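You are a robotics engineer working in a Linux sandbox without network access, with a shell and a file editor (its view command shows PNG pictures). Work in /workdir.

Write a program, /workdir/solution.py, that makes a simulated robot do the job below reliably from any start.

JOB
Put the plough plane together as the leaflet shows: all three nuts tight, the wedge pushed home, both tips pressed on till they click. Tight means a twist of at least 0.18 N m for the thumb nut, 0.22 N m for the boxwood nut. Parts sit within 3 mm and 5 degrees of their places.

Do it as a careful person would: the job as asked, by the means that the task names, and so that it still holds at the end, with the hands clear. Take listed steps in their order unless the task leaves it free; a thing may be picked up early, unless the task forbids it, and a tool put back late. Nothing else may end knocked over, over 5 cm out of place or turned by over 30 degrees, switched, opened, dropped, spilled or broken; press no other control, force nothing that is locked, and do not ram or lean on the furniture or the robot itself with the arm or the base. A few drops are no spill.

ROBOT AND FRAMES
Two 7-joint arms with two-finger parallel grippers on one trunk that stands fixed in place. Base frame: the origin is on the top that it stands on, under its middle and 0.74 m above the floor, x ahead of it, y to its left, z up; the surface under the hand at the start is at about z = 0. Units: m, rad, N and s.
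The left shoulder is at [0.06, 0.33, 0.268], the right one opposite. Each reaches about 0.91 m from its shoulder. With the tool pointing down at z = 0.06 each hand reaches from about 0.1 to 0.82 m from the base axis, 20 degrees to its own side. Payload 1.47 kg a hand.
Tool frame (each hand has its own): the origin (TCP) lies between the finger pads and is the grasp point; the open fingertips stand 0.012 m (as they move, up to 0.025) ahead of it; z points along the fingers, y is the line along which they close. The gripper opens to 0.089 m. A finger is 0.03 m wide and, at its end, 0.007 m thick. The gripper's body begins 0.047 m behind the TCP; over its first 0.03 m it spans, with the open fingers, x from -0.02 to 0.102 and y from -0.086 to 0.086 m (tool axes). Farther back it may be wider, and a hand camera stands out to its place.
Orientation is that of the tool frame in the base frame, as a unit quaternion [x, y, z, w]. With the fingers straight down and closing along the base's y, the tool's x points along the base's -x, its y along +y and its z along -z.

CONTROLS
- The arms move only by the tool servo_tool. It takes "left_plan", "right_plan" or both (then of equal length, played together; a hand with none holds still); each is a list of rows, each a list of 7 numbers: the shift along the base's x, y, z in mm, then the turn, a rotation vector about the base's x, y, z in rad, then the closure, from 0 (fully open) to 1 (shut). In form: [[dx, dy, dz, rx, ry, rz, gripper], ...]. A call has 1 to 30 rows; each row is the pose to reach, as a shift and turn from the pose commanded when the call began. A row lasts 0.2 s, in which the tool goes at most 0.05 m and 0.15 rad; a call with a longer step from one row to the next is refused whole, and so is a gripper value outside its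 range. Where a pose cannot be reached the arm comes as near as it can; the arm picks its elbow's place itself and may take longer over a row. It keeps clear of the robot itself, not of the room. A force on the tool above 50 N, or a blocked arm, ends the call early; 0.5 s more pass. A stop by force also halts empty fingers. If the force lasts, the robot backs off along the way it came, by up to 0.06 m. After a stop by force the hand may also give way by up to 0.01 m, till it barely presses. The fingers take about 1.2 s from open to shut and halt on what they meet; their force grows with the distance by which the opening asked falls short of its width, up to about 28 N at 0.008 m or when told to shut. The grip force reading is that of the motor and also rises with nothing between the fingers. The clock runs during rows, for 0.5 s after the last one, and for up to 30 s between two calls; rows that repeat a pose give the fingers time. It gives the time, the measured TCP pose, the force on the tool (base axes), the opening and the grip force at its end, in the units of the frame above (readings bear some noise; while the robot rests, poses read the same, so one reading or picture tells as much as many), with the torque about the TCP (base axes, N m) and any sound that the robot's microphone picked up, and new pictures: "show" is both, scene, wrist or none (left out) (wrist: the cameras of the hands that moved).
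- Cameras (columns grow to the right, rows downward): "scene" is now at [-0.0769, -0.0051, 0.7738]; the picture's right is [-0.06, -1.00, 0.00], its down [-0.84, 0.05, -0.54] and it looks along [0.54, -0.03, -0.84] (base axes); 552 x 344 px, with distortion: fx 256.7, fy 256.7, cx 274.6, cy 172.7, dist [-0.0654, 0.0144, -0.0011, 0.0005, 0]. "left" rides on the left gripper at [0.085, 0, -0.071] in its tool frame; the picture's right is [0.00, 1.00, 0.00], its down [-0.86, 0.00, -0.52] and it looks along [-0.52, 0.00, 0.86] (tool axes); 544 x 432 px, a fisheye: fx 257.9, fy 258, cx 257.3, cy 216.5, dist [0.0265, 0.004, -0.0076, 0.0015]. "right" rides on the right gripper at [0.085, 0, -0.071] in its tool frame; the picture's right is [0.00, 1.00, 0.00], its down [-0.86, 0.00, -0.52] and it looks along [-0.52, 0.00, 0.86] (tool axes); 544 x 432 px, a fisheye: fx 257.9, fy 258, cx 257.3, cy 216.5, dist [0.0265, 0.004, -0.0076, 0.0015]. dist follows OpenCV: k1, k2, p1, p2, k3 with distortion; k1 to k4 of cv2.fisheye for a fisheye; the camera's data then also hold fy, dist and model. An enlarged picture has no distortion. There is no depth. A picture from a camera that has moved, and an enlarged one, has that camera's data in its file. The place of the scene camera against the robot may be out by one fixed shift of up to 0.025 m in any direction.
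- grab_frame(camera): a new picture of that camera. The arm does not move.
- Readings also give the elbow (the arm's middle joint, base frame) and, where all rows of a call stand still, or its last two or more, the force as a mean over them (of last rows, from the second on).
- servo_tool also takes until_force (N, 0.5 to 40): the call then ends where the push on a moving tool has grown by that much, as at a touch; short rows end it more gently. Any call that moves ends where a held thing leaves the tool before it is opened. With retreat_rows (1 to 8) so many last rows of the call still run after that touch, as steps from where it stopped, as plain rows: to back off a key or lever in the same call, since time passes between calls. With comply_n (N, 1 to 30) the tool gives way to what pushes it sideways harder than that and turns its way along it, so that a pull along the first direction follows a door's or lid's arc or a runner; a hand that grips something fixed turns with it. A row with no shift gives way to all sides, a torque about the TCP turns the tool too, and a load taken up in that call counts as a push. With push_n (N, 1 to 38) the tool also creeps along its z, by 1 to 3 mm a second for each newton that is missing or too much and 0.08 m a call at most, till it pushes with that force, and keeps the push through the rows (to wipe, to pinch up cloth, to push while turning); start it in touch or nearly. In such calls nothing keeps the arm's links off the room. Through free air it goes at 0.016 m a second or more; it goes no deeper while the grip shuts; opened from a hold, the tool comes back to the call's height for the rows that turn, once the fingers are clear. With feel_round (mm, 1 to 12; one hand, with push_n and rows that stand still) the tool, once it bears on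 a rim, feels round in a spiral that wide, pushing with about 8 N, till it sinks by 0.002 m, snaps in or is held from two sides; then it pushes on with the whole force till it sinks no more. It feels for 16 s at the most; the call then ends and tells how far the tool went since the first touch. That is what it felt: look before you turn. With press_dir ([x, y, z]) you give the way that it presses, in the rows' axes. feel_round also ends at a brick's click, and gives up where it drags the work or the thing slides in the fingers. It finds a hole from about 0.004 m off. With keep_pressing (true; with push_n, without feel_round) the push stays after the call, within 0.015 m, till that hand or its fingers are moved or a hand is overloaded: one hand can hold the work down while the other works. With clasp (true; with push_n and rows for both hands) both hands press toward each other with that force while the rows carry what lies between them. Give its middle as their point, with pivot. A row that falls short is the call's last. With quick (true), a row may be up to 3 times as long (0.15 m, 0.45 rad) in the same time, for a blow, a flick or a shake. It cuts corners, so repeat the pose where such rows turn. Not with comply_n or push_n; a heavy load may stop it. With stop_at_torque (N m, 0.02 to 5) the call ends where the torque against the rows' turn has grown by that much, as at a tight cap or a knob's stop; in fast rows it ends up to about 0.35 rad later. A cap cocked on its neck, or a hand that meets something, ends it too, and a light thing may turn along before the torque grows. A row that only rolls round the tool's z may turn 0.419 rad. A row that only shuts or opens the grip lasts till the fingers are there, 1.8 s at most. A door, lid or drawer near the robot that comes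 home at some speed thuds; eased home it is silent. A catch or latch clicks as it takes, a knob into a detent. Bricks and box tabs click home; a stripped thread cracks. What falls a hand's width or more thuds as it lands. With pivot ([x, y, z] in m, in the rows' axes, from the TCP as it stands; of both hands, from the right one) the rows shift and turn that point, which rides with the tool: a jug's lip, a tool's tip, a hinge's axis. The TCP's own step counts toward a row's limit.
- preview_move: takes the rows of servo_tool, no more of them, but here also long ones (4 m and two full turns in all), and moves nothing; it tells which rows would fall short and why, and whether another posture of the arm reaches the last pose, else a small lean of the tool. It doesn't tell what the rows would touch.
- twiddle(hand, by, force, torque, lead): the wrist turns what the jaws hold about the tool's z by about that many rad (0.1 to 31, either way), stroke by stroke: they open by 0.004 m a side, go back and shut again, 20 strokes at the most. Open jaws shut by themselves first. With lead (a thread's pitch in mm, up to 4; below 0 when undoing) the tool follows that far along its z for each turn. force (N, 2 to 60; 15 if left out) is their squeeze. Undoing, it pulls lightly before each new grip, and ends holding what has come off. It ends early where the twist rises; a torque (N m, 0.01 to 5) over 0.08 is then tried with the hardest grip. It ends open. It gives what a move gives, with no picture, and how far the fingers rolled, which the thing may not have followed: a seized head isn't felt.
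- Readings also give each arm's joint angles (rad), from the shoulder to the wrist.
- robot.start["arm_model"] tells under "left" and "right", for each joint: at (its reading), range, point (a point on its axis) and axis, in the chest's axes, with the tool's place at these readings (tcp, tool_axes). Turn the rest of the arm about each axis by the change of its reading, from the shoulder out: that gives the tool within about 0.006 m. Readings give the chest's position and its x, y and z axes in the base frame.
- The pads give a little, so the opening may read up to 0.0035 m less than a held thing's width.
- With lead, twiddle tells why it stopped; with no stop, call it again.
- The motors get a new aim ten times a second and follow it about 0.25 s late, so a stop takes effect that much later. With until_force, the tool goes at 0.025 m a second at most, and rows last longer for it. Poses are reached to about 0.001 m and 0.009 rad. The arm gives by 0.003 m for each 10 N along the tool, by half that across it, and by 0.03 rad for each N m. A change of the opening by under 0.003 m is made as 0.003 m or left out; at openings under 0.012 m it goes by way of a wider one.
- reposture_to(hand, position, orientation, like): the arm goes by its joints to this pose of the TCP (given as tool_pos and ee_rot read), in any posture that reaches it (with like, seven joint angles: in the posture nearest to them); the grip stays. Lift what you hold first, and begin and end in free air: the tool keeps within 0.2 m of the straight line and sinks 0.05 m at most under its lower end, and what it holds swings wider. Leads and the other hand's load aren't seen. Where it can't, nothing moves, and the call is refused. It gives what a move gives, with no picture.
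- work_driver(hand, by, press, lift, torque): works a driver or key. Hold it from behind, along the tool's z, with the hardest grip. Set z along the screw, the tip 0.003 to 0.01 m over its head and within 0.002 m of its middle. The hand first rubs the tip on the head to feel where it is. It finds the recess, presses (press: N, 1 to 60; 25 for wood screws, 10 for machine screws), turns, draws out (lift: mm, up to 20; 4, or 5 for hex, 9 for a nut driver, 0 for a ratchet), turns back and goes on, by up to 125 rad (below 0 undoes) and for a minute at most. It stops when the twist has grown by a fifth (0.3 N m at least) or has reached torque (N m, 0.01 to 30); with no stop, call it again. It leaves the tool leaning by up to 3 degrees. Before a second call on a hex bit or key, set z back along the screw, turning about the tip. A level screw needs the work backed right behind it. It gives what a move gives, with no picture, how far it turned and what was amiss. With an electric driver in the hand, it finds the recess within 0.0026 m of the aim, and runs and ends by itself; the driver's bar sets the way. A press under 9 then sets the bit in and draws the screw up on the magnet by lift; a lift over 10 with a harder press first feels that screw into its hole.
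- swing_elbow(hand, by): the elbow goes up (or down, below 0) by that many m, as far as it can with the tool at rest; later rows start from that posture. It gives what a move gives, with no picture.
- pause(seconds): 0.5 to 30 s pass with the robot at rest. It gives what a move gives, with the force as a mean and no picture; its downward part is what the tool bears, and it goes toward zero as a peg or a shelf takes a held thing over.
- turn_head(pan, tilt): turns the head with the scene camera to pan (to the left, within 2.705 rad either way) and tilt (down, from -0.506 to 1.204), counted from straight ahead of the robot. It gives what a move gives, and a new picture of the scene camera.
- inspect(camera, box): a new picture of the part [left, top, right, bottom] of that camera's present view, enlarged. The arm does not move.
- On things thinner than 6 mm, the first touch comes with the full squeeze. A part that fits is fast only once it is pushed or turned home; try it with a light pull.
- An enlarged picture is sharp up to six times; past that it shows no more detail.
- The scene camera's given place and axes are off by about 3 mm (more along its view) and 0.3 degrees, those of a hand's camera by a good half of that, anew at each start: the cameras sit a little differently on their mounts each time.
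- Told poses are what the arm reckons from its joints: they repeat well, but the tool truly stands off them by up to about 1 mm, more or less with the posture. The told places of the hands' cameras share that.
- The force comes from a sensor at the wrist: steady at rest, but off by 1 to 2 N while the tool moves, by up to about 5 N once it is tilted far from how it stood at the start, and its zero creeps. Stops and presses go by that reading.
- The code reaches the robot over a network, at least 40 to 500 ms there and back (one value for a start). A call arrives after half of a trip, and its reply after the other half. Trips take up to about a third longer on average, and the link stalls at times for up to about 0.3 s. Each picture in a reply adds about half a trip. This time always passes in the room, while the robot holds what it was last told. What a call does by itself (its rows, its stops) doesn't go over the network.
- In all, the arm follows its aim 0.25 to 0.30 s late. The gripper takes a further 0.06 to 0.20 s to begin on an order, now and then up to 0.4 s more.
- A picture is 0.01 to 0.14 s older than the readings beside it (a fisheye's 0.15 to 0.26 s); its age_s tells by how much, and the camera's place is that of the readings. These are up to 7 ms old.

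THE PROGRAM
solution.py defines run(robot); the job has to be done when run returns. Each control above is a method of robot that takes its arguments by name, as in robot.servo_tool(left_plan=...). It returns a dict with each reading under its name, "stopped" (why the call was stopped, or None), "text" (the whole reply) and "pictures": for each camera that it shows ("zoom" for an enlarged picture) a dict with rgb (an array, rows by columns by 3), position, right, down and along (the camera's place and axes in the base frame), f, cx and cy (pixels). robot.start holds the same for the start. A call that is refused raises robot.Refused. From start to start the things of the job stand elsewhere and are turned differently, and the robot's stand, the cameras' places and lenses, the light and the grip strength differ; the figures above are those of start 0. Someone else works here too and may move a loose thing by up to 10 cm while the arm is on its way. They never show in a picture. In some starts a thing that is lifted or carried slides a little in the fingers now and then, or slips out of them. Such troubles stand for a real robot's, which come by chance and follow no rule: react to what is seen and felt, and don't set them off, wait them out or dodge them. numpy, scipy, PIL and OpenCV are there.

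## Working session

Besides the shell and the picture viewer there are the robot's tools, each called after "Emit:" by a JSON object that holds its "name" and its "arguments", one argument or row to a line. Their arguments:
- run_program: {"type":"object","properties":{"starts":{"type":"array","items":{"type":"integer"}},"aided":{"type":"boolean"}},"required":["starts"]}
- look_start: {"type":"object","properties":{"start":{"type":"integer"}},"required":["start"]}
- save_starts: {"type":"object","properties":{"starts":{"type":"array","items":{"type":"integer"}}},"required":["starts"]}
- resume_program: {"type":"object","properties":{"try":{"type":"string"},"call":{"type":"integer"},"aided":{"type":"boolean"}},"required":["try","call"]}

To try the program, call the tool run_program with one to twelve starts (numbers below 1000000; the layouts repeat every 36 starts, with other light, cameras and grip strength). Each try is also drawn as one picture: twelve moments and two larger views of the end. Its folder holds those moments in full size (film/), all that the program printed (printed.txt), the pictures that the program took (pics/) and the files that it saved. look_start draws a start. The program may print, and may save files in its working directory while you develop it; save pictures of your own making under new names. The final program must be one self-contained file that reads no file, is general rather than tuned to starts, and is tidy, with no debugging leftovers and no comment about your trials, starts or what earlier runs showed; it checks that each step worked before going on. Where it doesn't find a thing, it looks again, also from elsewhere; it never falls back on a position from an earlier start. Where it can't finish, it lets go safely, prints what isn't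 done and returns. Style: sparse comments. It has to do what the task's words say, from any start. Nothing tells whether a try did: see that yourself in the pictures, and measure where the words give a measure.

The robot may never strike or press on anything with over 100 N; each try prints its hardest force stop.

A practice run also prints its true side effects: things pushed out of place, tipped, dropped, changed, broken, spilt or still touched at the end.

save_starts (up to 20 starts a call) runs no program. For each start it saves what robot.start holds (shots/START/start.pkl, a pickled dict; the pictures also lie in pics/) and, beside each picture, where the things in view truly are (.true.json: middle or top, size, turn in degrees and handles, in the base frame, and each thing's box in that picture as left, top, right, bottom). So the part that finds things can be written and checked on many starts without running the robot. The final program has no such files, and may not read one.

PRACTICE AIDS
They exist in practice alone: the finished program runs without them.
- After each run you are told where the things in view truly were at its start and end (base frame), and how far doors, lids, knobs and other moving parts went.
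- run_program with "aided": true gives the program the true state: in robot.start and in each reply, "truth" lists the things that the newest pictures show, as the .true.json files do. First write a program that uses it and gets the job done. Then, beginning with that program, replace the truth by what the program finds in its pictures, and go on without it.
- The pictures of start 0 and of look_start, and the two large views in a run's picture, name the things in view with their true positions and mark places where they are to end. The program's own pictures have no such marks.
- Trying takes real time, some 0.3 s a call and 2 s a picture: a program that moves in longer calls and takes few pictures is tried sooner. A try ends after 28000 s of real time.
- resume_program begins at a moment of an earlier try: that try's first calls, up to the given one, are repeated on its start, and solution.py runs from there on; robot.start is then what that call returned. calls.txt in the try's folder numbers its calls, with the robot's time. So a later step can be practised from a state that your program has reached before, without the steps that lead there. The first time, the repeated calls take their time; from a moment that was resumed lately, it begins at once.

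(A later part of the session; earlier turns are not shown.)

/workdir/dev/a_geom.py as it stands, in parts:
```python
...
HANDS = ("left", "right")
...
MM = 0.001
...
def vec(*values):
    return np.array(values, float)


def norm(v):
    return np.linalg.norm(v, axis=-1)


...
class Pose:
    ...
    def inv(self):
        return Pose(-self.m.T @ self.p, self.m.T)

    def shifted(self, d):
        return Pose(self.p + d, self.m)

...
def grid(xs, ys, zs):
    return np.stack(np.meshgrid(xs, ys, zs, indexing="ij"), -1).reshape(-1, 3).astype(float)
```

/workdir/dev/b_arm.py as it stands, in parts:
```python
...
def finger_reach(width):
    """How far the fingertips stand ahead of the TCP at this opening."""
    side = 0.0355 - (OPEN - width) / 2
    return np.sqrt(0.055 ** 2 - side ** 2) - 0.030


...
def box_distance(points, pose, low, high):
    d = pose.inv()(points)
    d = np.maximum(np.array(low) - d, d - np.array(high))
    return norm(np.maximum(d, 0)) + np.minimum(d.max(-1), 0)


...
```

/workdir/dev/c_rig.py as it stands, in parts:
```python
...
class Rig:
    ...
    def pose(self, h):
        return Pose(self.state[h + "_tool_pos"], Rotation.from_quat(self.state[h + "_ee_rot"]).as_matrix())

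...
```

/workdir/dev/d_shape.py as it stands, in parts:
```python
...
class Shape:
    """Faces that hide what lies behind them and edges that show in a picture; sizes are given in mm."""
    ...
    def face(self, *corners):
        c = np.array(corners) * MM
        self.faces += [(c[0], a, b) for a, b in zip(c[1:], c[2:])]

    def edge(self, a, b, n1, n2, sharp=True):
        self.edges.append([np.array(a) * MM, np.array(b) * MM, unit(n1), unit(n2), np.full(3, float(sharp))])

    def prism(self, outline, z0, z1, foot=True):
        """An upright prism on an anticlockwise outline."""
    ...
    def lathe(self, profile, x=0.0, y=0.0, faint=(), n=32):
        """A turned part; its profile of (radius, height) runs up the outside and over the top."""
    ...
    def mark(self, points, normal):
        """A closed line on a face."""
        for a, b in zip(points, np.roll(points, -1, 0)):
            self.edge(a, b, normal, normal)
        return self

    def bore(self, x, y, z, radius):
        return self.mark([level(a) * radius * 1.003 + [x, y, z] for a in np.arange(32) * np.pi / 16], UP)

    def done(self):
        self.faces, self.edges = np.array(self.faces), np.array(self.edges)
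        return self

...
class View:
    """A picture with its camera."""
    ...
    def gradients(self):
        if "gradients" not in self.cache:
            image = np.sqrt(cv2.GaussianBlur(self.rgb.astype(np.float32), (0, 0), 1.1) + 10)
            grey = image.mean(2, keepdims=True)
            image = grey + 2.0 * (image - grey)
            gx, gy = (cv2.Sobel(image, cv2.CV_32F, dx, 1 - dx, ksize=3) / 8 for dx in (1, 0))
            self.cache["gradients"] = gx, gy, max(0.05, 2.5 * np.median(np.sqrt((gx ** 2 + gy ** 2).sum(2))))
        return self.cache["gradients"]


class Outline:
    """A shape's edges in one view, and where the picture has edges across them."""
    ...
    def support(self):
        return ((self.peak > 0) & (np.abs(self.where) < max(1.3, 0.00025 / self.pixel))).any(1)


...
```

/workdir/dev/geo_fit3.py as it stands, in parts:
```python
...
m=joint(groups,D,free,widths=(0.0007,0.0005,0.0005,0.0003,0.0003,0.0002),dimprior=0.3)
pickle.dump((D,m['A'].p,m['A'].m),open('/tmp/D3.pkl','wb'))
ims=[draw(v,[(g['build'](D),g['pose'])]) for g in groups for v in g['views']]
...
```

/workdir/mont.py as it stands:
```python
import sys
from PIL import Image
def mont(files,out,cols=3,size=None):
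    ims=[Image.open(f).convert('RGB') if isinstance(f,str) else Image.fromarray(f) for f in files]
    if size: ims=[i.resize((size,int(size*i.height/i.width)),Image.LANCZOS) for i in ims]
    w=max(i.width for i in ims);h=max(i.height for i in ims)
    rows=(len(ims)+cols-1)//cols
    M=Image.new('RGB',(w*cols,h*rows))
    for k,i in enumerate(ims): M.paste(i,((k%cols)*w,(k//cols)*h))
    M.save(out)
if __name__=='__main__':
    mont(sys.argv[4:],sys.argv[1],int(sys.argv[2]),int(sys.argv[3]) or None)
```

View /tmp/m1.png

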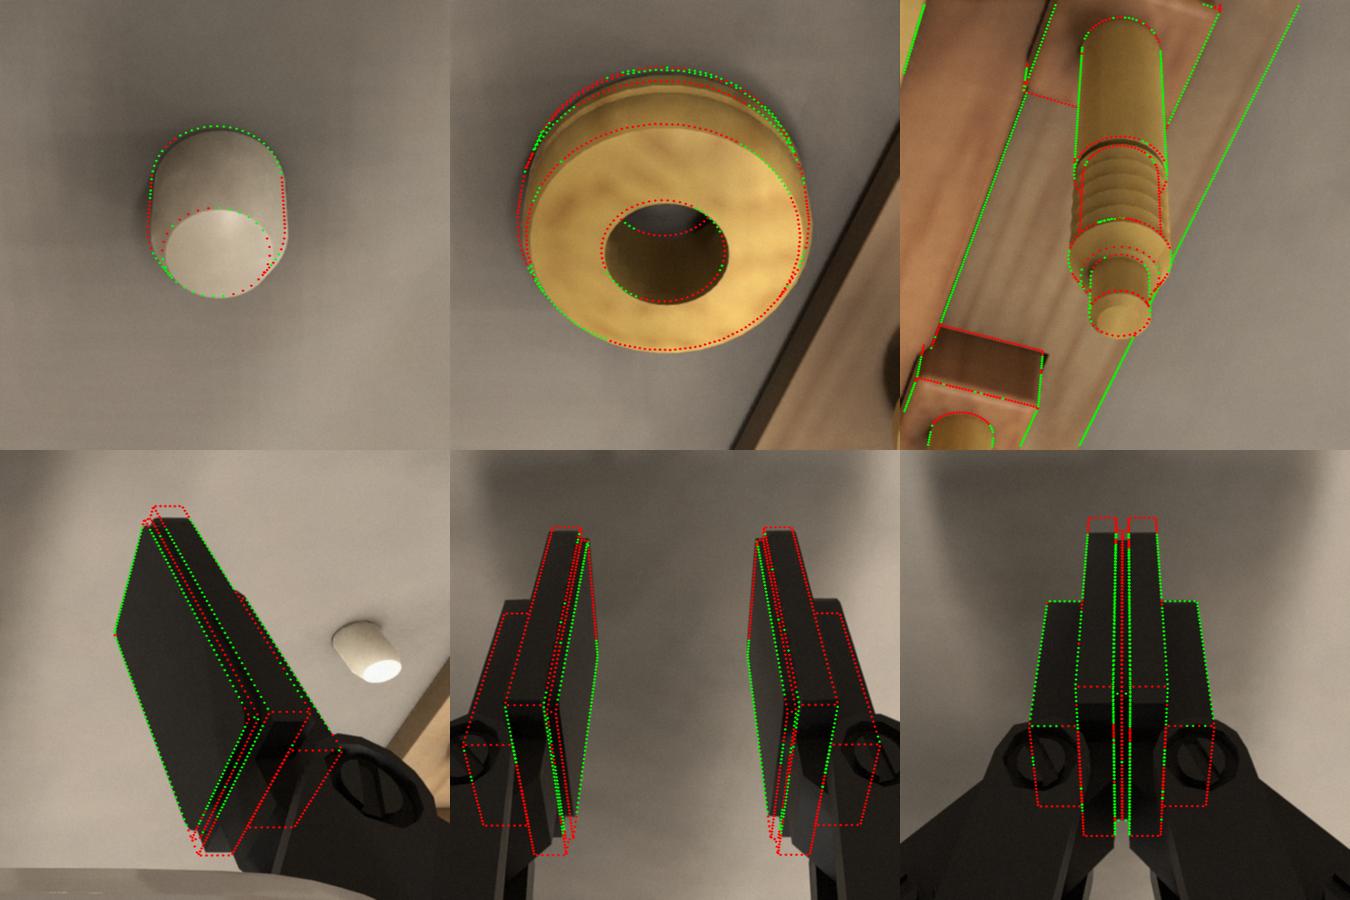

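```bash
cd /workdir
cat > dev/e_parts.py <<'E'


# ---------------------------------------------------------------- the parts, measured in mm

WALL = 0.456
LEAFLET_LEAN = 0.6
ARM_X = 0.060
ARM_TOP = 0.113
COLLAR_SEAT = 0.038
STOCK_SEAT = COLLAR_SEAT + 0.012
STOCK_TOP = STOCK_SEAT + 0.030
TIP_SEAT = 0.105
FENCE_BOXES = [([-.123, -.037, 0], [.123, .077, .020]), ([-.1, -.016, 0], [.1, .059, .038])]
RACK_BOXES = [([-.03, -.03, 0], [.14, .03, .008]), ([.105, -.026, 0], [.115, .026, .017])]
POST = [(7.95, 38), (7.95, 79.5), (7.6, 80), (7.6, 100), (7.95, 101.1), (5.95, 105.1), (4.45, 105.1), (4.45, 113), (0, 113)]


def fence_shape():
    s = Shape().box(-122.4, 122.4, -36.1, 76.4, 0, 19.3).box(-100, 100, 13.8, 58.2, 19.3, 27.7)
    s.box(-100, 100, 40.3, 58.2, 27.7, 32.3, foot=False)
    for x in (-60, 60):
        s.box(x - 15.8, x + 15.8, -15.6, 15.8, 19.3, 38).lathe(POST, x, faint=(2, 3), n=20)
    return s.done()


def rack_shape():
    s = Shape().box(-30, 140, -30, 30, 0, 8).box(105, 115, -26, 26, 8, 17)
    for x in (0, 55):
        s.lathe([(7.25, 8), (7.25, 23), (0, 23)], x, n=20)
    return s.done()


def stock_shape():
    s = Shape().box(-7.5, 7.5, -22, 22, 0, 27)
    s.prism([(-100, 22), (-100, -11), (-89, -22), (-7.5, -22), (-7.5, 22)], 0, 30)
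    s.prism([(7.5, 22), (7.5, -22), (89, -22), (100, -11), (100, 22)], 0, 30)
    s.box(-98, -18, 22, 36, 13.5, 16.5).box(2, 98, 22, 36, 13.5, 16.5)
    s.bore(-60, 2, 30, 8.4).bore(60, 2, 30, 8.4).lathe([(3, 27), (3, 39.2), (2.2, 40), (0, 40)], 0, -2, n=16)
    s.mark([(18, -22, 9), (40, -22, 9), (40, -22, 21), (18, -22, 21)], [0, -1, 0])
    return s.prism([(40, -22), (49.5, -32), (51.5, -30), (44, -22)], 10, 20).done()


def wedge_shape():
    head = [(36.8 + 10.3 * np.cos(a), 10.3 * np.sin(a)) for a in np.radians(np.arange(-150, 151, 30))]
    return Shape().prism([(-47, -4.2), (20.6, -9), (20.6, -6.2), *head, (20.6, 6.2), (20.6, 9), (-47, 4.2)], 0, 11).done()


def finger_shape(width, linkage=True):
    s, half, tip = Shape(), width / 2 / MM, finger_reach(width) / MM
    for side in (1, -1):
        for x, y0, y1, front in ((14.5, 0, 1.15, 0.5), (15, 1.15, 6.1, 0), (9.5, 6.1, 12.8, 13)):
            s.box(-x, x, *sorted([side * (half + y0), side * (half + y1)]), tip - 38, tip - front)
        if linkage:
            s.box(-17, 17, *sorted([side * (half + 3), side * (half + 32)]), -60, tip - 37)
    return (s.box(-31, 31, -50, 50, -100, -47) if linkage else s).done()


def ring(profile, faint=()):
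    return Shape().lathe(profile + profile[:1] * (profile[0][0] > 0), faint=faint).done()


class Kind:
    """A kind of part: its shape, its bulk as boxes or a drum, and its grips.

    A grip is the point between the pads, the way the camera then faces (None: any), the width and the
    height of the fingertips, all in the part's own frame.
    """

    def __init__(self, name, shape, grips, boxes=(), colour=None):
        self.name, self.shape, self.colour = name, shape, colour
        self.grips = [(vec(x, y, 0) * MM, yaw, width * MM, low * MM) for x, y, yaw, width, low in grips]
        self.boxes = [(vec(*box[::2]) * MM, vec(*box[1::2]) * MM) for box in boxes]
        corners = shape.faces.reshape(-1, 3)
        self.round = not boxes
        self.height = corners[:, 2].max()
        self.middle = (corners.min(0) + corners.max(0)) / 2
        self.radius = norm((corners - self.middle)[:, :2]).max()

    def distance(self, pose, points):
        if self.round:
            local = pose.inv()(points) - self.middle
            d = np.stack([norm(local[..., :2]) - self.radius, np.abs(local[..., 2]) - self.height / 2], -1)
            return norm(np.maximum(d, 0)) + np.minimum(d.max(-1), 0)
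        return np.min([box_distance(points, pose, low, high) for low, high in self.boxes], 0)

    def balls(self):
        if self.round:
            return np.array([[*self.middle, self.radius]])
        out = []
        for low, high in self.boxes:
            size = np.sort(high - low)[1]
            spots = [np.linspace(a + min(size, b - a) / 2, b - min(size, b - a) / 2, int(np.ceil((b - a) / size - 1e-6)))
                     for a, b in zip(low, high)]
            out += [[*p, size / 2] for p in grid(*spots)]
        return np.array(out)


QUARTER = np.pi / 2
COLLAR = Kind("spacer collar", ring([(8.3, 0), (18.6, 0), (18.6, 11.3), (18.0, 12), (8.3, 12)]), [(0, 0, None, 37.2, 3.5)])
STOCK = Kind("stock", stock_shape(), [(0, 0, 0, 44, 19), (0, 0, np.pi, 44, 19)],
             [(-100, 100, -22, 22, 0, 30), (-98, 98, 22, 36, 13, 17), (38, 52, -32, -22, 10, 20), (-3, 3, -5, 1, 30, 40)])
STOP = Kind("depth stop", Shape().box(-6.8, 6.8, -17.7, 26, 0, 5.7).box(-21.7, 21.7, 26, 30.6, 0, 18).bore(0, 0, 5.7, 3.75).done(),
            [(0, 28.3, -QUARTER, 43.4, 5.5), (0, 28.3, 0, 4.6, 8), (0, 28.3, np.pi, 4.6, 8), (0, 28.3, QUARTER, 43.4, 5.5)],
            [(-7, 7, -18, 26, 0, 6), (-22, 22, 26, 31, 0, 18)])
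THUMB = Kind("thumb nut", ring([(3.3, 0), (7, 0), (7, 5), (12.95, 5), (12.95, 15), (3.3, 15)]), [(0, 0, None, 25.8, 6)])
WASHER = Kind("brass washer", ring([(8.5, 0), (17.85, 0), (17.85, 4), (8.5, 4)]), [(0, 0, None, 35.6, -2)])
NUT = Kind("boxwood nut", ring([(8.26, 0), (19.6, 0), (19.6, 2.5), (18.8, 4), (19.8, 10), (18.5, 14), (12, 16), (8.26, 16)], (4, 6)),
           [(0, 0, None, 39.4, 3)])
WEDGE = Kind("wedge", wedge_shape(), [(41, 0, np.pi, 20.6, 1.5), (41, 0, 0, 20.6, 1.5)], [(-47, 47, -10, 10, 0, 11)])
TIP = Kind("arm tip", ring([(0, 0), (7.75, 0), (7.75, 10.8), (6, 14.9), (0, 17)], (2,)), [(0, 0, None, 15.4, 3)])
FENCE, RACK, POST_SHAPE = fence_shape(), rack_shape(), Shape().lathe(POST, faint=(2, 3)).done()


class Part:
    def __init__(self, kind, pose):
        self.kind, self.pose = kind, pose

    def distance(self, points):
        return self.kind.distance(self.pose, points)

    @property
    def middle(self):
        return self.pose(self.kind.middle)
E
cat > dev/lib.py <<'E'
import sys,pickle,time,glob,json; sys.path.insert(0,'/workdir')
for f in PIECES if 'PIECES' in globals() else ('a_geom','b_arm','d_shape','e_parts'): exec(''.join(l for l in open(f'/workdir/dev/{f}.py') if '#DBG' not in l))
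from mont import mont
np.set_printoptions(precision=2,suppress=True,linewidth=200)
def draw(v,items,scale=1):
    im=v.rgb.copy() if scale==1 else cv2.resize(v.rgb,None,fx=scale,fy=scale,interpolation=cv2.INTER_CUBIC)
    for sh,po,*rest in items:
        o=Outline(v,sh,po,0.001,*rest)
        if len(o.uv)==0: continue
        for p,s in zip(o.uv,o.support()): cv2.circle(im,tuple(np.int32(((p+.5)*scale-.5)*16)),14,(0,255,0) if s else (255,0,0),-1,cv2.LINE_AA,4)
    return im
def start(s): return pickle.load(open(f'/workdir/shots/{s}/start.pkl','rb'))
def tool(st,h): return Pose(st[h+'_tool_pos'],Rotation.from_quat(st[h+'_ee_rot']).as_matrix())
E
cat > /tmp/t2.py <<'E'
exec(open('/workdir/dev/lib.py').read())
out=[]
for s in range(40):
    st=start(s)
    for h in HANDS:
        v=View(st['pictures'][h]); T=tool(st,h); sh=finger_shape(st[h+'_grip_width'],False)
        p,sc=fit([v],sh,T,0.004,rise=0.002,axes=v.pose.m,focus=lambda p:p[:,2]>-0.02)
        out.append([*(v.pose.m.T@(p.p-T.p)*1000),sc,st[h+'_grip_width']*1000])
out=np.array(out); print(out.mean(0),out.std(0),out.min(0),out.max(0)); print(out[56])
C='011_start28'
for ns in('c','ab','d','e'):
    raw=[pickle.load(open(f'runs/{C}/fi_{n}.pkl','rb')) for n in ns]; vs=[View(r) for r in raw]; T=Pose(*raw[0]['tool'][:2]); cam=T.m@View(start(28)['pictures']['left']).pose.m.T.T
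    ax=T.m@tool(start(28),'left').m.T@View(start(28)['pictures']['left']).pose.m
    p,sc=fit(vs,finger_shape(raw[0]['tool'][2],False),T,0.004,rise=0.002,axes=ax,focus=lambda p:p[:,2]>-0.02); print(ns,ax.T@(p.p-T.p)*1000,sc)
E
python3 /tmp/t2.py
```

```text
[-0.3  -0.62 -0.74  0.5  88.8 ] [1.33 1.81 1.87 0.07 0.07] [-3.26 -6.39 -5.09  0.25 88.7 ] [ 3.29  3.16  3.63  0.59 89.  ]
[-0.81 -1.03  1.04  0.46 88.8 ]
c [-0.93 -2.21  0.55] 0.45786516853932585
ab [-1.54 -1.15  0.33] 0.510989010989011
d [-0.86 -0.02 -0.48] 0.3713235294117647
e [-0.89 -0.28  1.96] 0.5714285714285714
```

```bash
cd /workdir; cat > /tmp/t2.py <<'E'
exec(open('/workdir/dev/lib.py').read())
def sil(width,za=0.4,xb=14.6,zc=0.7,yd=6.4,only=None):
    s,half,tip=Shape(),width/2/MM,finger_reach(width)/MM
    for k in(1,-1):
        for i,(a,b) in enumerate((((-12,0,za),(12,0,za)),((-xb,0,3),(-xb,0,28)),((15,2,zc),(15,5.5,zc)),((15,yd,1.5),(15,yd,10)))):
            if only is None or only==(k,i): s.edge(*[(x,k*(half+y),tip-z) for x,y,z in(a,b)],[1,0,-1],[1,0,-1])
    s.face((0,0,-1),(1,0,-1),(0,1,-1))
    return s.done()
C='011_start28'
_,mp,mm=pickle.load(open('/tmp/D3.pkl','rb'))
ax0=tool(start(28),'left').m.T@View(start(28)['pictures']['left']).pose.m
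for n in 'abcde':
    r=pickle.load(open(f'runs/{C}/fi_{n}.pkl','rb')); v=View(r); T=Pose(*r['tool'][:2]); w=r['tool'][2]
    cam=Pose(v.told.p,T.m@ax0); v.pose=cam*Pose(mp,mm)*cam.inv()*v.told
    res=[]
    for k in(1,-1):
        for i,axis in enumerate((-T.m[:,2],-T.m[:,0],-T.m[:,2],k*T.m[:,1])):
            o=Outline(v,sil(w,only=(k,i)),T,0.002)
            if len(o.points)<2: res.append(np.nan); continue
            res.append(np.median(o.where[np.arange(len(o.peak)),o.peak.argmax(1)]/(o.pull@axis))*1000)
    print(n,np.array(res))
E
python3 /tmp/t2.py
```

```text
a [ 0.07  0.01 -0.04  1.15   nan   nan   nan   nan]
b [  nan   nan   nan   nan  0.17 -0.26 -0.19  1.22]
c [ 0.43 -0.26  0.39  0.92  0.7  -0.83  0.04  1.18]
d [-0.07 -0.1  -0.42  0.82 -0.12 -0.12 -0.46  0.85]
e [ 313.51 -330.23   -0.17   -0.31  313.51 -330.23   -0.18   -0.27]
```

```bash
cd /workdir; python3 - <<'E'
s=open('dev/d_shape.py').read()
old=s[s.index('            image = np.sqrt(cv2.GaussianBlur'):s.index('            self.cache["gradients"] =')]
new='''            image = cv2.GaussianBlur(self.rgb.astype(np.float32), (0, 0), 1.1)
            grey = image.mean(2, keepdims=True)
            image = grey + 2.0 * (image - grey)
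            scale = 16 * np.sqrt(cv2.GaussianBlur(grey, (0, 0), 6) + 10)[..., None]
            gx, gy = (cv2.Sobel(image, cv2.CV_32F, dx, 1 - dx, ksize=3) / scale for dx in (1, 0))
'''
open('dev/d_shape.py','w').write(s.replace(old,new))
E
sed -i 's/yd=6.4/yd=7.0/; s/^ax0=/mp=mp+[0,0,0.001]\nax0=/' /tmp/t2.py; python3 /tmp/t2.py
```

```text
a [-0.84  0.61 -0.33  0.22   nan   nan   nan   nan]
b [  nan   nan   nan   nan -0.73  0.32 -0.46  0.28]
c [-0.62  0.46 -0.03  0.05 -0.29 -0.14 -0.33  0.29]
d [-1.03  0.54 -0.61  0.08 -1.02  0.46 -0.62  0.1 ]
e [ 300.73 -337.64   -0.34   -0.94  300.73 -337.64   -0.35   -0.89]
```

```bash
cd /workdir; python3 - <<'E'
s=open('dev/e_parts.py').read()
old=s[s.index('def finger_shape'):s.index('def ring(')]
new='''def hand_shape(width):
    s, half, tip = Shape(), width / 2 / MM, finger_reach(width) / MM
    for side in (1, -1):
        for x, y0, y1, z0, z1 in ((15.3, -0.3, 7.3, tip - 38, tip + .3), (9.5, 7, 14, tip - 38, tip - 13), (17, 3, 32, -60, tip - 37)):
            s.box(-x, x, *sorted([side * (half + y0), side * (half + y1)]), z0, z1)
    return s.box(-31, 31, -50, 50, -100, -47).done()


def fingertip_shape(width):
    """The lines along which the hand's own camera sees the fingertips end."""
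    s, half, tip = Shape().box(0, 1, 0, 1, -90, -89), width / 2 / MM, finger_reach(width) / MM
    s.edges = []
    for side in (1, -1):
        for ends in (((-12, 0, -.3), (12, 0, -.3)), ((-15, 0, 3), (-15, 0, 28)), ((15, 2.5, .3), (15, 6, .3)), ((15, 7.1, 1.5), (15, 7.1, 10))):
            s.edge(*[(x, side * (half + y), tip - z) for x, y, z in ends], [1, 0, -1], [1, 0, -1])
    return s.done()


'''
open('dev/e_parts.py','w').write(s.replace(old,new))
E
cat > /tmp/t2.py <<'E'
exec(open('/workdir/dev/lib.py').read())
out=[]
for s in range(40):
    st=start(s)
    for h in HANDS:
        v=View(st['pictures'][h]); T=tool(st,h); sh=fingertip_shape(st[h+'_grip_width'])
        p,sc=fit([v],sh,T,0.005,rise=0.002,axes=v.pose.m)
        out.append([*(v.pose.m.T@(p.p-T.p)*1000),sc,st[h+'_grip_width']*1000])
out=np.array(out); print(out.mean(0),out.std(0),out.min(0),out.max(0)); print(out[56])
C='011_start28'
for ns in('c','ab','d'):
    raw=[pickle.load(open(f'runs/{C}/fi_{n}.pkl','rb')) for n in ns]; vs=[View(r) for r in raw]; T=Pose(*raw[0]['tool'][:2])
    ax=T.m@tool(start(28),'left').m.T@View(start(28)['pictures']['left']).pose.m
    p,sc=fit(vs,fingertip_shape(raw[0]['tool'][2]),T,0.005,rise=0.002,axes=ax); print(ns,ax.T@(p.p-T.p)*1000,sc)
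E
python3 /tmp/t2.py
```

```text
[-0.41 -0.28 -0.82  0.92 88.8 ] [1.24 1.59 1.73 0.17 0.07] [-3.29 -5.21 -4.65  0.38 88.7 ] [ 2.73  3.03  3.46  1.   89.  ]
[-0.9   0.53  1.41  1.   88.8 ]
c [-1.   -0.55  0.78] 1.0
ab [-0.93 -0.64  1.13] 1.0
d [-0.9  -0.64  1.45] 1.0
```

```bash
cd /workdir; cat > /tmp/t2.py <<'E'
exec(open('/workdir/dev/lib.py').read())
ims=[]
for s,h in((28,'left'),(3,'left'),(5,'right')):
    st=start(s)
    v=View(st['pictures'][h]); T=tool(st,h); sh=fingertip_shape(st[h+'_grip_width'])
    p,sc=fit([v],sh,T,0.005,rise=0.002,axes=v.pose.m); print(v.pose.m.T@(p.p-T.p)*1000,sc,(T.inv()*v.pose).p*1000,(T.inv()*v.pose).m[:,2],v.centre,v.f)
    ims.append(draw(v,[(sh,p)],4)[880:1400,500:1560])
mont(ims,'/tmp/m1.png',2,700)
E
python3 /tmp/t2.py
```

```text
[-0.9   0.53  1.41] 1.0 [ 84.16   0.1  -70.47] [-0.52 -0.    0.86] [257.3 216.5] [257.9 258. ]
[-1.26  0.95 -2.5 ] 1.0 [ 85.    0.4 -70.3] [-0.52  0.    0.86] [257.3 216.5] [257.9 258. ]
[ 0.47 -0.24 -2.92] 1.0 [ 85.4   0.9 -70.2] [-0.52 -0.    0.86] [257.3 216.5] [257.9 258. ]
```

```bash
cd /workdir; cat > /tmp/t2.py <<'E'
exec(open('/workdir/dev/lib.py').read())
a=[]
for f in sorted(glob.glob('runs/011_start28/*.pkl')):
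    r=pickle.load(open(f,'rb')); a.append(Pose(*r['tool'][:2]).inv()(r['position'])*1000)
print(np.mean(a,0),np.std(a,0))
a=[(tool(start(s),h).inv()*View(start(s)['pictures'][h]).pose) for s in range(40) for h in HANDS]
print(np.mean([x.p for x in a],0)*1000,np.std([x.p for x in a],0)*1000,np.std([x.m[:,2] for x in a],0)*1000,np.mean([x.m for x in a],0)*100)
E
python3 /tmp/t2.py
```

```text
[ 85.17  -0.   -70.39] [0.47 0.45 0.16]
[ 85.04   0.02 -70.27] [0.64 0.71 0.17] [0.97 1.01 0.59] [[  0.01 -85.59 -51.72]
 [100.     0.02  -0.01]
 [  0.02 -51.72  85.59]]
```

```bash
cd /workdir; cat > /tmp/t2.py <<'E'
exec(open('/workdir/dev/lib.py').read())
np.set_printoptions(precision=5)
for f in sorted(glob.glob('runs/011_start28/*.pkl'))[:13]:
    r=pickle.load(open(f,'rb')); print(f[17:-4],r['position'],r['tool'][0],np.round(Pose(*r['tool'][:2]).inv()(r['position'])*1000,2),r.get('age_s'))
print(r.keys())
E
python3 /tmp/t2.py; sed -n 8,22p runs/011_start28/log.txt | cut -c1-250
```

```text
arm_-160 [ 0.3326 -0.0739  0.2306] [ 0.4118 -0.045   0.1603] [ 84.28  -0.04 -70.33] 0.261
arm_-90 [ 0.4401 -0.1498  0.2305] [ 0.4403 -0.0651  0.1595] [ 85.    -0.3  -70.64] 0.255
arm_0 [ 0.5551 -0.0349  0.2308] [ 0.4695 -0.0353  0.1604] [ 85.74   0.05 -70.23] 0.244
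arm_90 [0.44   0.081  0.2305] [ 0.4398 -0.0048  0.1604] [ 85.6    0.52 -70.34] 0.24
fence_-90 [ 0.5013 -0.1352  0.2603] [ 0.5002 -0.0499  0.1898] [ 85.3   -0.42 -70.5 ] 0.238
fence_0 [ 0.5856 -0.0498  0.2603] [ 0.4997 -0.0495  0.1899] [ 85.62  -0.36 -70.74] 0.232
fence_90 [0.5015 0.0346 0.2603] [ 0.5007 -0.0505  0.1899] [ 85.3    0.52 -70.16] 0.24
fi_a [0.485  0.2695 0.1495] [0.3994 0.27   0.0792] [ 85.46  -0.29 -70.47] 0.25
fi_b [0.485  0.2694 0.1496] [0.3994 0.27   0.0792] [ 85.46  -0.2  -70.57] 0.261
fi_c [0.485  0.2694 0.1497] [0.3994 0.27   0.0792] [ 85.46  -0.2  -70.67] 0.229
fi_d [0.4851 0.2694 0.1496] [0.3995 0.27   0.0793] [ 85.46  -0.37 -70.47] 0.23
fi_e [0.4851 0.2694 0.1497] [0.3995 0.27   0.0793] [ 85.46  -0.37 -70.57] 0.247
nut_-160 [ 0.1518 -0.054   0.1483] [ 0.231  -0.0261  0.0776] [ 84.25   0.48 -70.37] 0.249
dict_keys(['position', 'right', 'down', 'along', 'f', 'cx', 'cy', 'age_s', 'rgb', 'tool'])
  #8 tNone inspect {'camera': 'left', 'box': [105, 151, 409, 432]}  1.18 times; it has an f, cx and cy of its own
  #9 t14.1 servo_tool {'left_plan': 1} p[0.3995, 0.27, 0.0793] F[0.0, 0.0, 0.2] T[-0.01, 0.0, 0.0] w0.0304 g0.1
  #10 tNone inspect {'camera': 'left', 'box': [180, 209, 334, 363]}  3.08 times; it has an f, cx and cy of its own
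  #11 t15.8 servo_tool {'left_plan': 1} p[0.3995, 0.27, 0.0793] F[-0.1, 0.1, 0.0] T[-0.03, -0.01, 0.01] w0.0 g20.7
  #12 tNone inspect {'camera': 'left', 'box': [180, 209, 334, 363]}  3.08 times; it has an f, cx and cy of its own
  #13 t18.2 servo_tool {'left_plan': 1} p[0.3995, 0.27, 0.0793] F[0.1, 0.0, 0.2] T[-0.01, 0.01, 0.0] w0.0888 g0.0
  #14 t23.6 servo_tool {'left_plan': 24} p[0.2917, 0.1007, 0.0799] F[0.1, -0.1, 0.2] T[0.01, 0.03, 0.01] w0.0888 g0.2
  #15 tNone inspect {'camera': 'left', 'box': [219, 190, 295, 266]}  7.03 times; it has an f, cx and cy of its own
  #16 t27.4 servo_tool {'left_plan': 14} p[0.3043, 0.0948, 0.0784] F[0.2, -0.1, 0.0] T[0.01, 0.04, 0.0] w0.0888 g0.0
  #17 tNone inspect {'camera': 'left', 'box': [218, 191, 295, 268]}  6.93 times; it has an f, cx and cy of its own
  #18 t32.5 servo_tool {'left_plan': 20} p[0.3066, 0.1127, 0.079] F[0.0, 0.0, -0.2] T[0.0, 0.01, 0.0] w0.0888 g0.0
  #19 tNone inspect {'camera': 'left', 'box': [218, 192, 294, 268]}  7.02 times; it has an f, cx and cy of its own
  #20 t38.0 servo_tool {'left_plan': 22} p[0.3643, 0.1069, 0.0785] F[0.2, 0.2, -0.1] T[-0.03, 0.04, 0.0] w0.0888 g0.2
  #21 t40.6 servo_tool {'left_plan': 10} p[0.3896, 0.1034, 0.0778] F[0.3, -0.1, 0.0] T[0.01, 0.05, -0.01] w0.0888 g0.0
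  #22 tNone inspect {'camera': 'left', 'box': [219, 192, 296, 268]}  6.93 times; it has an f, cx and cy of its own
```

```bash
cd /workdir; cat > /tmp/t2.py <<'E'
exec(open('/workdir/dev/lib.py').read())
C='011_start28'
def L(n): return pickle.load(open(f'runs/{C}/{n}.pkl','rb'))
NOM=vec(.08504,0,-.07027)
def corrected(r,mode,fix=None):
    v=View(r); T=Pose(*r['tool'][:2])
    if mode=='cam': T=T.shifted(v.pose.p-T(NOM))
    else: v.pose=Pose(T(NOM),v.pose.m)
    if fix is not None: v.pose=v.pose.shifted(-T.m@fix)
    return v,T
v=[corrected(L('fi_'+n),'cam') for n in 'ab']; T=v[0][1]
ax=T.m@np.array([[0,-.8559,-.5172],[1,0,0],[0,-.5172,.8559]])
p,sc=fit([x[0] for x in v],fingertip_shape(.0888),T,0.005,rise=0.002,axes=ax); fix=T.inv()(p.p); print(fix*1000)
for mode in('cam','tool'):
  for n,sh,P,azs in(('tip',TIP.shape,(.302,.104,0),(-160,-70,60)),('thumb',THUMB.shape,(.3997,.107,0),(-160,-70,60)),('wash',WASHER.shape,(.306,.035,.017),(-160,-70,60)),('nut',NUT.shape,(.2408,-.0224,0),(-160,-70,60)),('arm',POST_SHAPE,(.4408,-.035,0),(-160,-90,0,90))):
    out=[]
    for az in azs:
        v,T=corrected(L(f'{n}_{az}'),mode,fix)
        p,sc=fit([v],sh,Pose(P),0.003); p2,sc2=fit([v],sh,p,0.001,rise=0.002)
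        out.append([*p.p[:2]*1000,sc,*(p2.p-P)*1000,sc2,(p.p-P)@T.m[:,0]*1000,(p.p-P)@T.m[:,1]*1000])
    print(mode,n,np.std(out,0)[:2],np.mean(out,0)[2:])
    if mode=='cam': print(np.array(out))
E
python3 /tmp/t2.py
```

```text
[-0.46 -0.64  1.5 ]
cam tip [0.15 0.05] [0.98 0.08 0.08 0.14 0.99 0.03 0.  ]
[[301.85 104.21   1.    -0.15   0.21   0.     1.     0.07   0.25]
 [302.2  104.23   0.97   0.31  -0.08   0.45   0.97  -0.14  -0.27]
 [302.09 104.13   0.97   0.08   0.1   -0.05   0.98   0.16   0.02]]
cam thumb [0.3  0.16] [ 0.67 -0.13 -0.12 -0.93  0.68  0.23 -0.18]
[[399.46 106.77   0.72   0.07  -0.13  -0.49   0.72   0.31  -0.13]
 [400.1  106.53   0.66   0.09   0.39  -1.39   0.68   0.57  -0.21]
 [399.45 106.93   0.63  -0.55  -0.61  -0.93   0.63  -0.18  -0.18]]
cam wash [0.13 0.12] [ 0.89  0.17  0.15 -0.84  0.9  -0.11 -0.13]
[[306.36  34.83   0.89   0.75  -0.05  -0.71   0.9   -0.27  -0.29]
 [306.12  35.12   0.89  -0.12   0.81  -1.21   0.91  -0.08  -0.16]
 [306.04  35.     0.9   -0.13  -0.32  -0.59   0.9    0.02   0.04]]
cam nut [0.17 0.26] [ 0.74  0.   -0.21 -0.73  0.71  0.03  0.01]
[[240.98 -22.29   0.76   0.6    0.27  -0.67   0.74  -0.21   0.04]
 [240.88 -22.92   0.71  -0.03  -0.2   -0.5    0.67   0.52   0.1 ]
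 [240.59 -22.54   0.74  -0.56  -0.69  -1.02   0.72  -0.23  -0.11]]
cam arm [0.34 0.55] [ 0.81  0.04 -0.14 -1.2   0.83  0.49 -0.14]
[[440.98 -35.41   0.83   0.96  -0.14  -0.97   0.83  -0.03  -0.44]
 [440.81 -35.67   0.81   0.05   0.39  -1.24   0.85   0.67  -0.01]
 [441.32 -35.33   0.82  -0.42  -0.33  -1.14   0.81   0.52   0.33]
 [440.37 -34.22   0.79  -0.44  -0.47  -1.45   0.82   0.78  -0.43]]
tool tip [0.13 0.22] [ 0.98 -0.46 -0.13  0.12  0.99  0.16 -0.15]
tool thumb [0.17 0.18] [ 0.67 -0.52 -0.3  -1.    0.68  0.2  -0.14]
tool wash [0.13 0.21] [ 0.87 -0.69  0.07 -0.91  0.9   0.11 -0.13]
tool nut [0.44 0.13] [ 0.73 -0.64 -0.5  -0.79  0.71  0.05 -0.33]
tool arm [0.29 0.48] [ 0.81 -0.52 -0.33 -1.31  0.83  0.47 -0.19]
```

```bash
cd /workdir; cat tab.py
python3 - <<'E'
import json,glob
for s in (0,1,2,8,9,10,17,29,35):
    for f in glob.glob(f'/workdir/shots/{s}/**/*.true.json',recursive=True):
        t=json.load(open(f)); t=t if isinstance(t,list) else t['things']
        x=[a for a in t if a['name']=='depth stop']
        if x: print(s,x[0]); break
E
```

```text
import json,glob,sys,pickle
def things(s):
    out={}
    for c in ('scene','left','right'):
        for t in json.load(open(f'shots/{s}/pics/000_{c}.true.json'))['things']:
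            out[(t['name'],tuple(t['centre']))]=t
    return sorted(out.values(),key=lambda t:t['name'])
if __name__=='__main__':
  for s in range(40):
    try: T=things(s)
    except Exception as e: continue
    print('---',s,len(T))
    print('; '.join(f"{t['name']} {t['centre']} y{t['yaw']:.0f}"+(f" t{t['tilt']}" if t['tilt'] else '')+(f" {t['size']}" if t['name'] in ('depth stop','wedge','plough stock','arm tip') else '') for t in T))
0 {'name': 'depth stop', 'centre': [0.709, 0.167, 0.009], 'size': [0.044, 0.048, 0.018], 'yaw': -152.0, 'tilt': 0, 'foot_top_z': [0.0, 0.018], 'box': [216, 110, 230, 122]}
1 {'name': 'depth stop', 'centre': [0.679, -0.074, 0.015], 'size': [0.044, 0.048, 0.018], 'yaw': -129.0, 'tilt': 16, 'foot_top_z': [0.0, 0.03], 'box': [242, 106, 257, 119]}
2 {'name': 'depth stop', 'centre': [0.129, -0.128, 0.015], 'size': [0.044, 0.048, 0.018], 'yaw': 158.0, 'tilt': 29, 'foot_top_z': [-0.007, 0.037], 'box': [301, 234, 321, 251]}
8 {'name': 'depth stop', 'centre': [0.698, 0.282, 0.014], 'size': [0.044, 0.048, 0.018], 'yaw': -161.0, 'tilt': 23, 'foot_top_z': [-0.006, 0.033], 'box': [255, 103, 266, 113]}
9 {'name': 'depth stop', 'centre': [0.393, 0.121, 0.014], 'size': [0.044, 0.048, 0.018], 'yaw': 8.0, 'tilt': 23, 'foot_top_z': [-0.006, 0.033], 'box': [219, 160, 233, 172]}
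10 {'name': 'depth stop', 'centre': [0.34, 0.041, 0.017], 'size': [0.044, 0.048, 0.018], 'yaw': -131.0, 'tilt': 19, 'foot_top_z': [0.0, 0.033], 'box': [261, 173, 277, 187]}
17 {'name': 'depth stop', 'centre': [0.797, -0.013, 0.026], 'size': [0.044, 0.048, 0.018], 'yaw': -105.0, 'tilt': 0, 'foot_top_z': [0.017, 0.035], 'box': [307, 67, 319, 81]}
29 {'name': 'depth stop', 'centre': [0.436, 0.027, 0.021], 'size': [0.044, 0.048, 0.018], 'yaw': -7.0, 'tilt': 0, 'foot_top_z': [0.012, 0.03], 'box': [257, 155, 274, 170]}
35 {'name': 'depth stop', 'centre': [0.554, 0.209, 0.019], 'size': [0.044, 0.048, 0.018], 'yaw': 17.0, 'tilt': 28, 'foot_top_z': [0.0, 0.039], 'box': [194, 135, 210, 148]}
```

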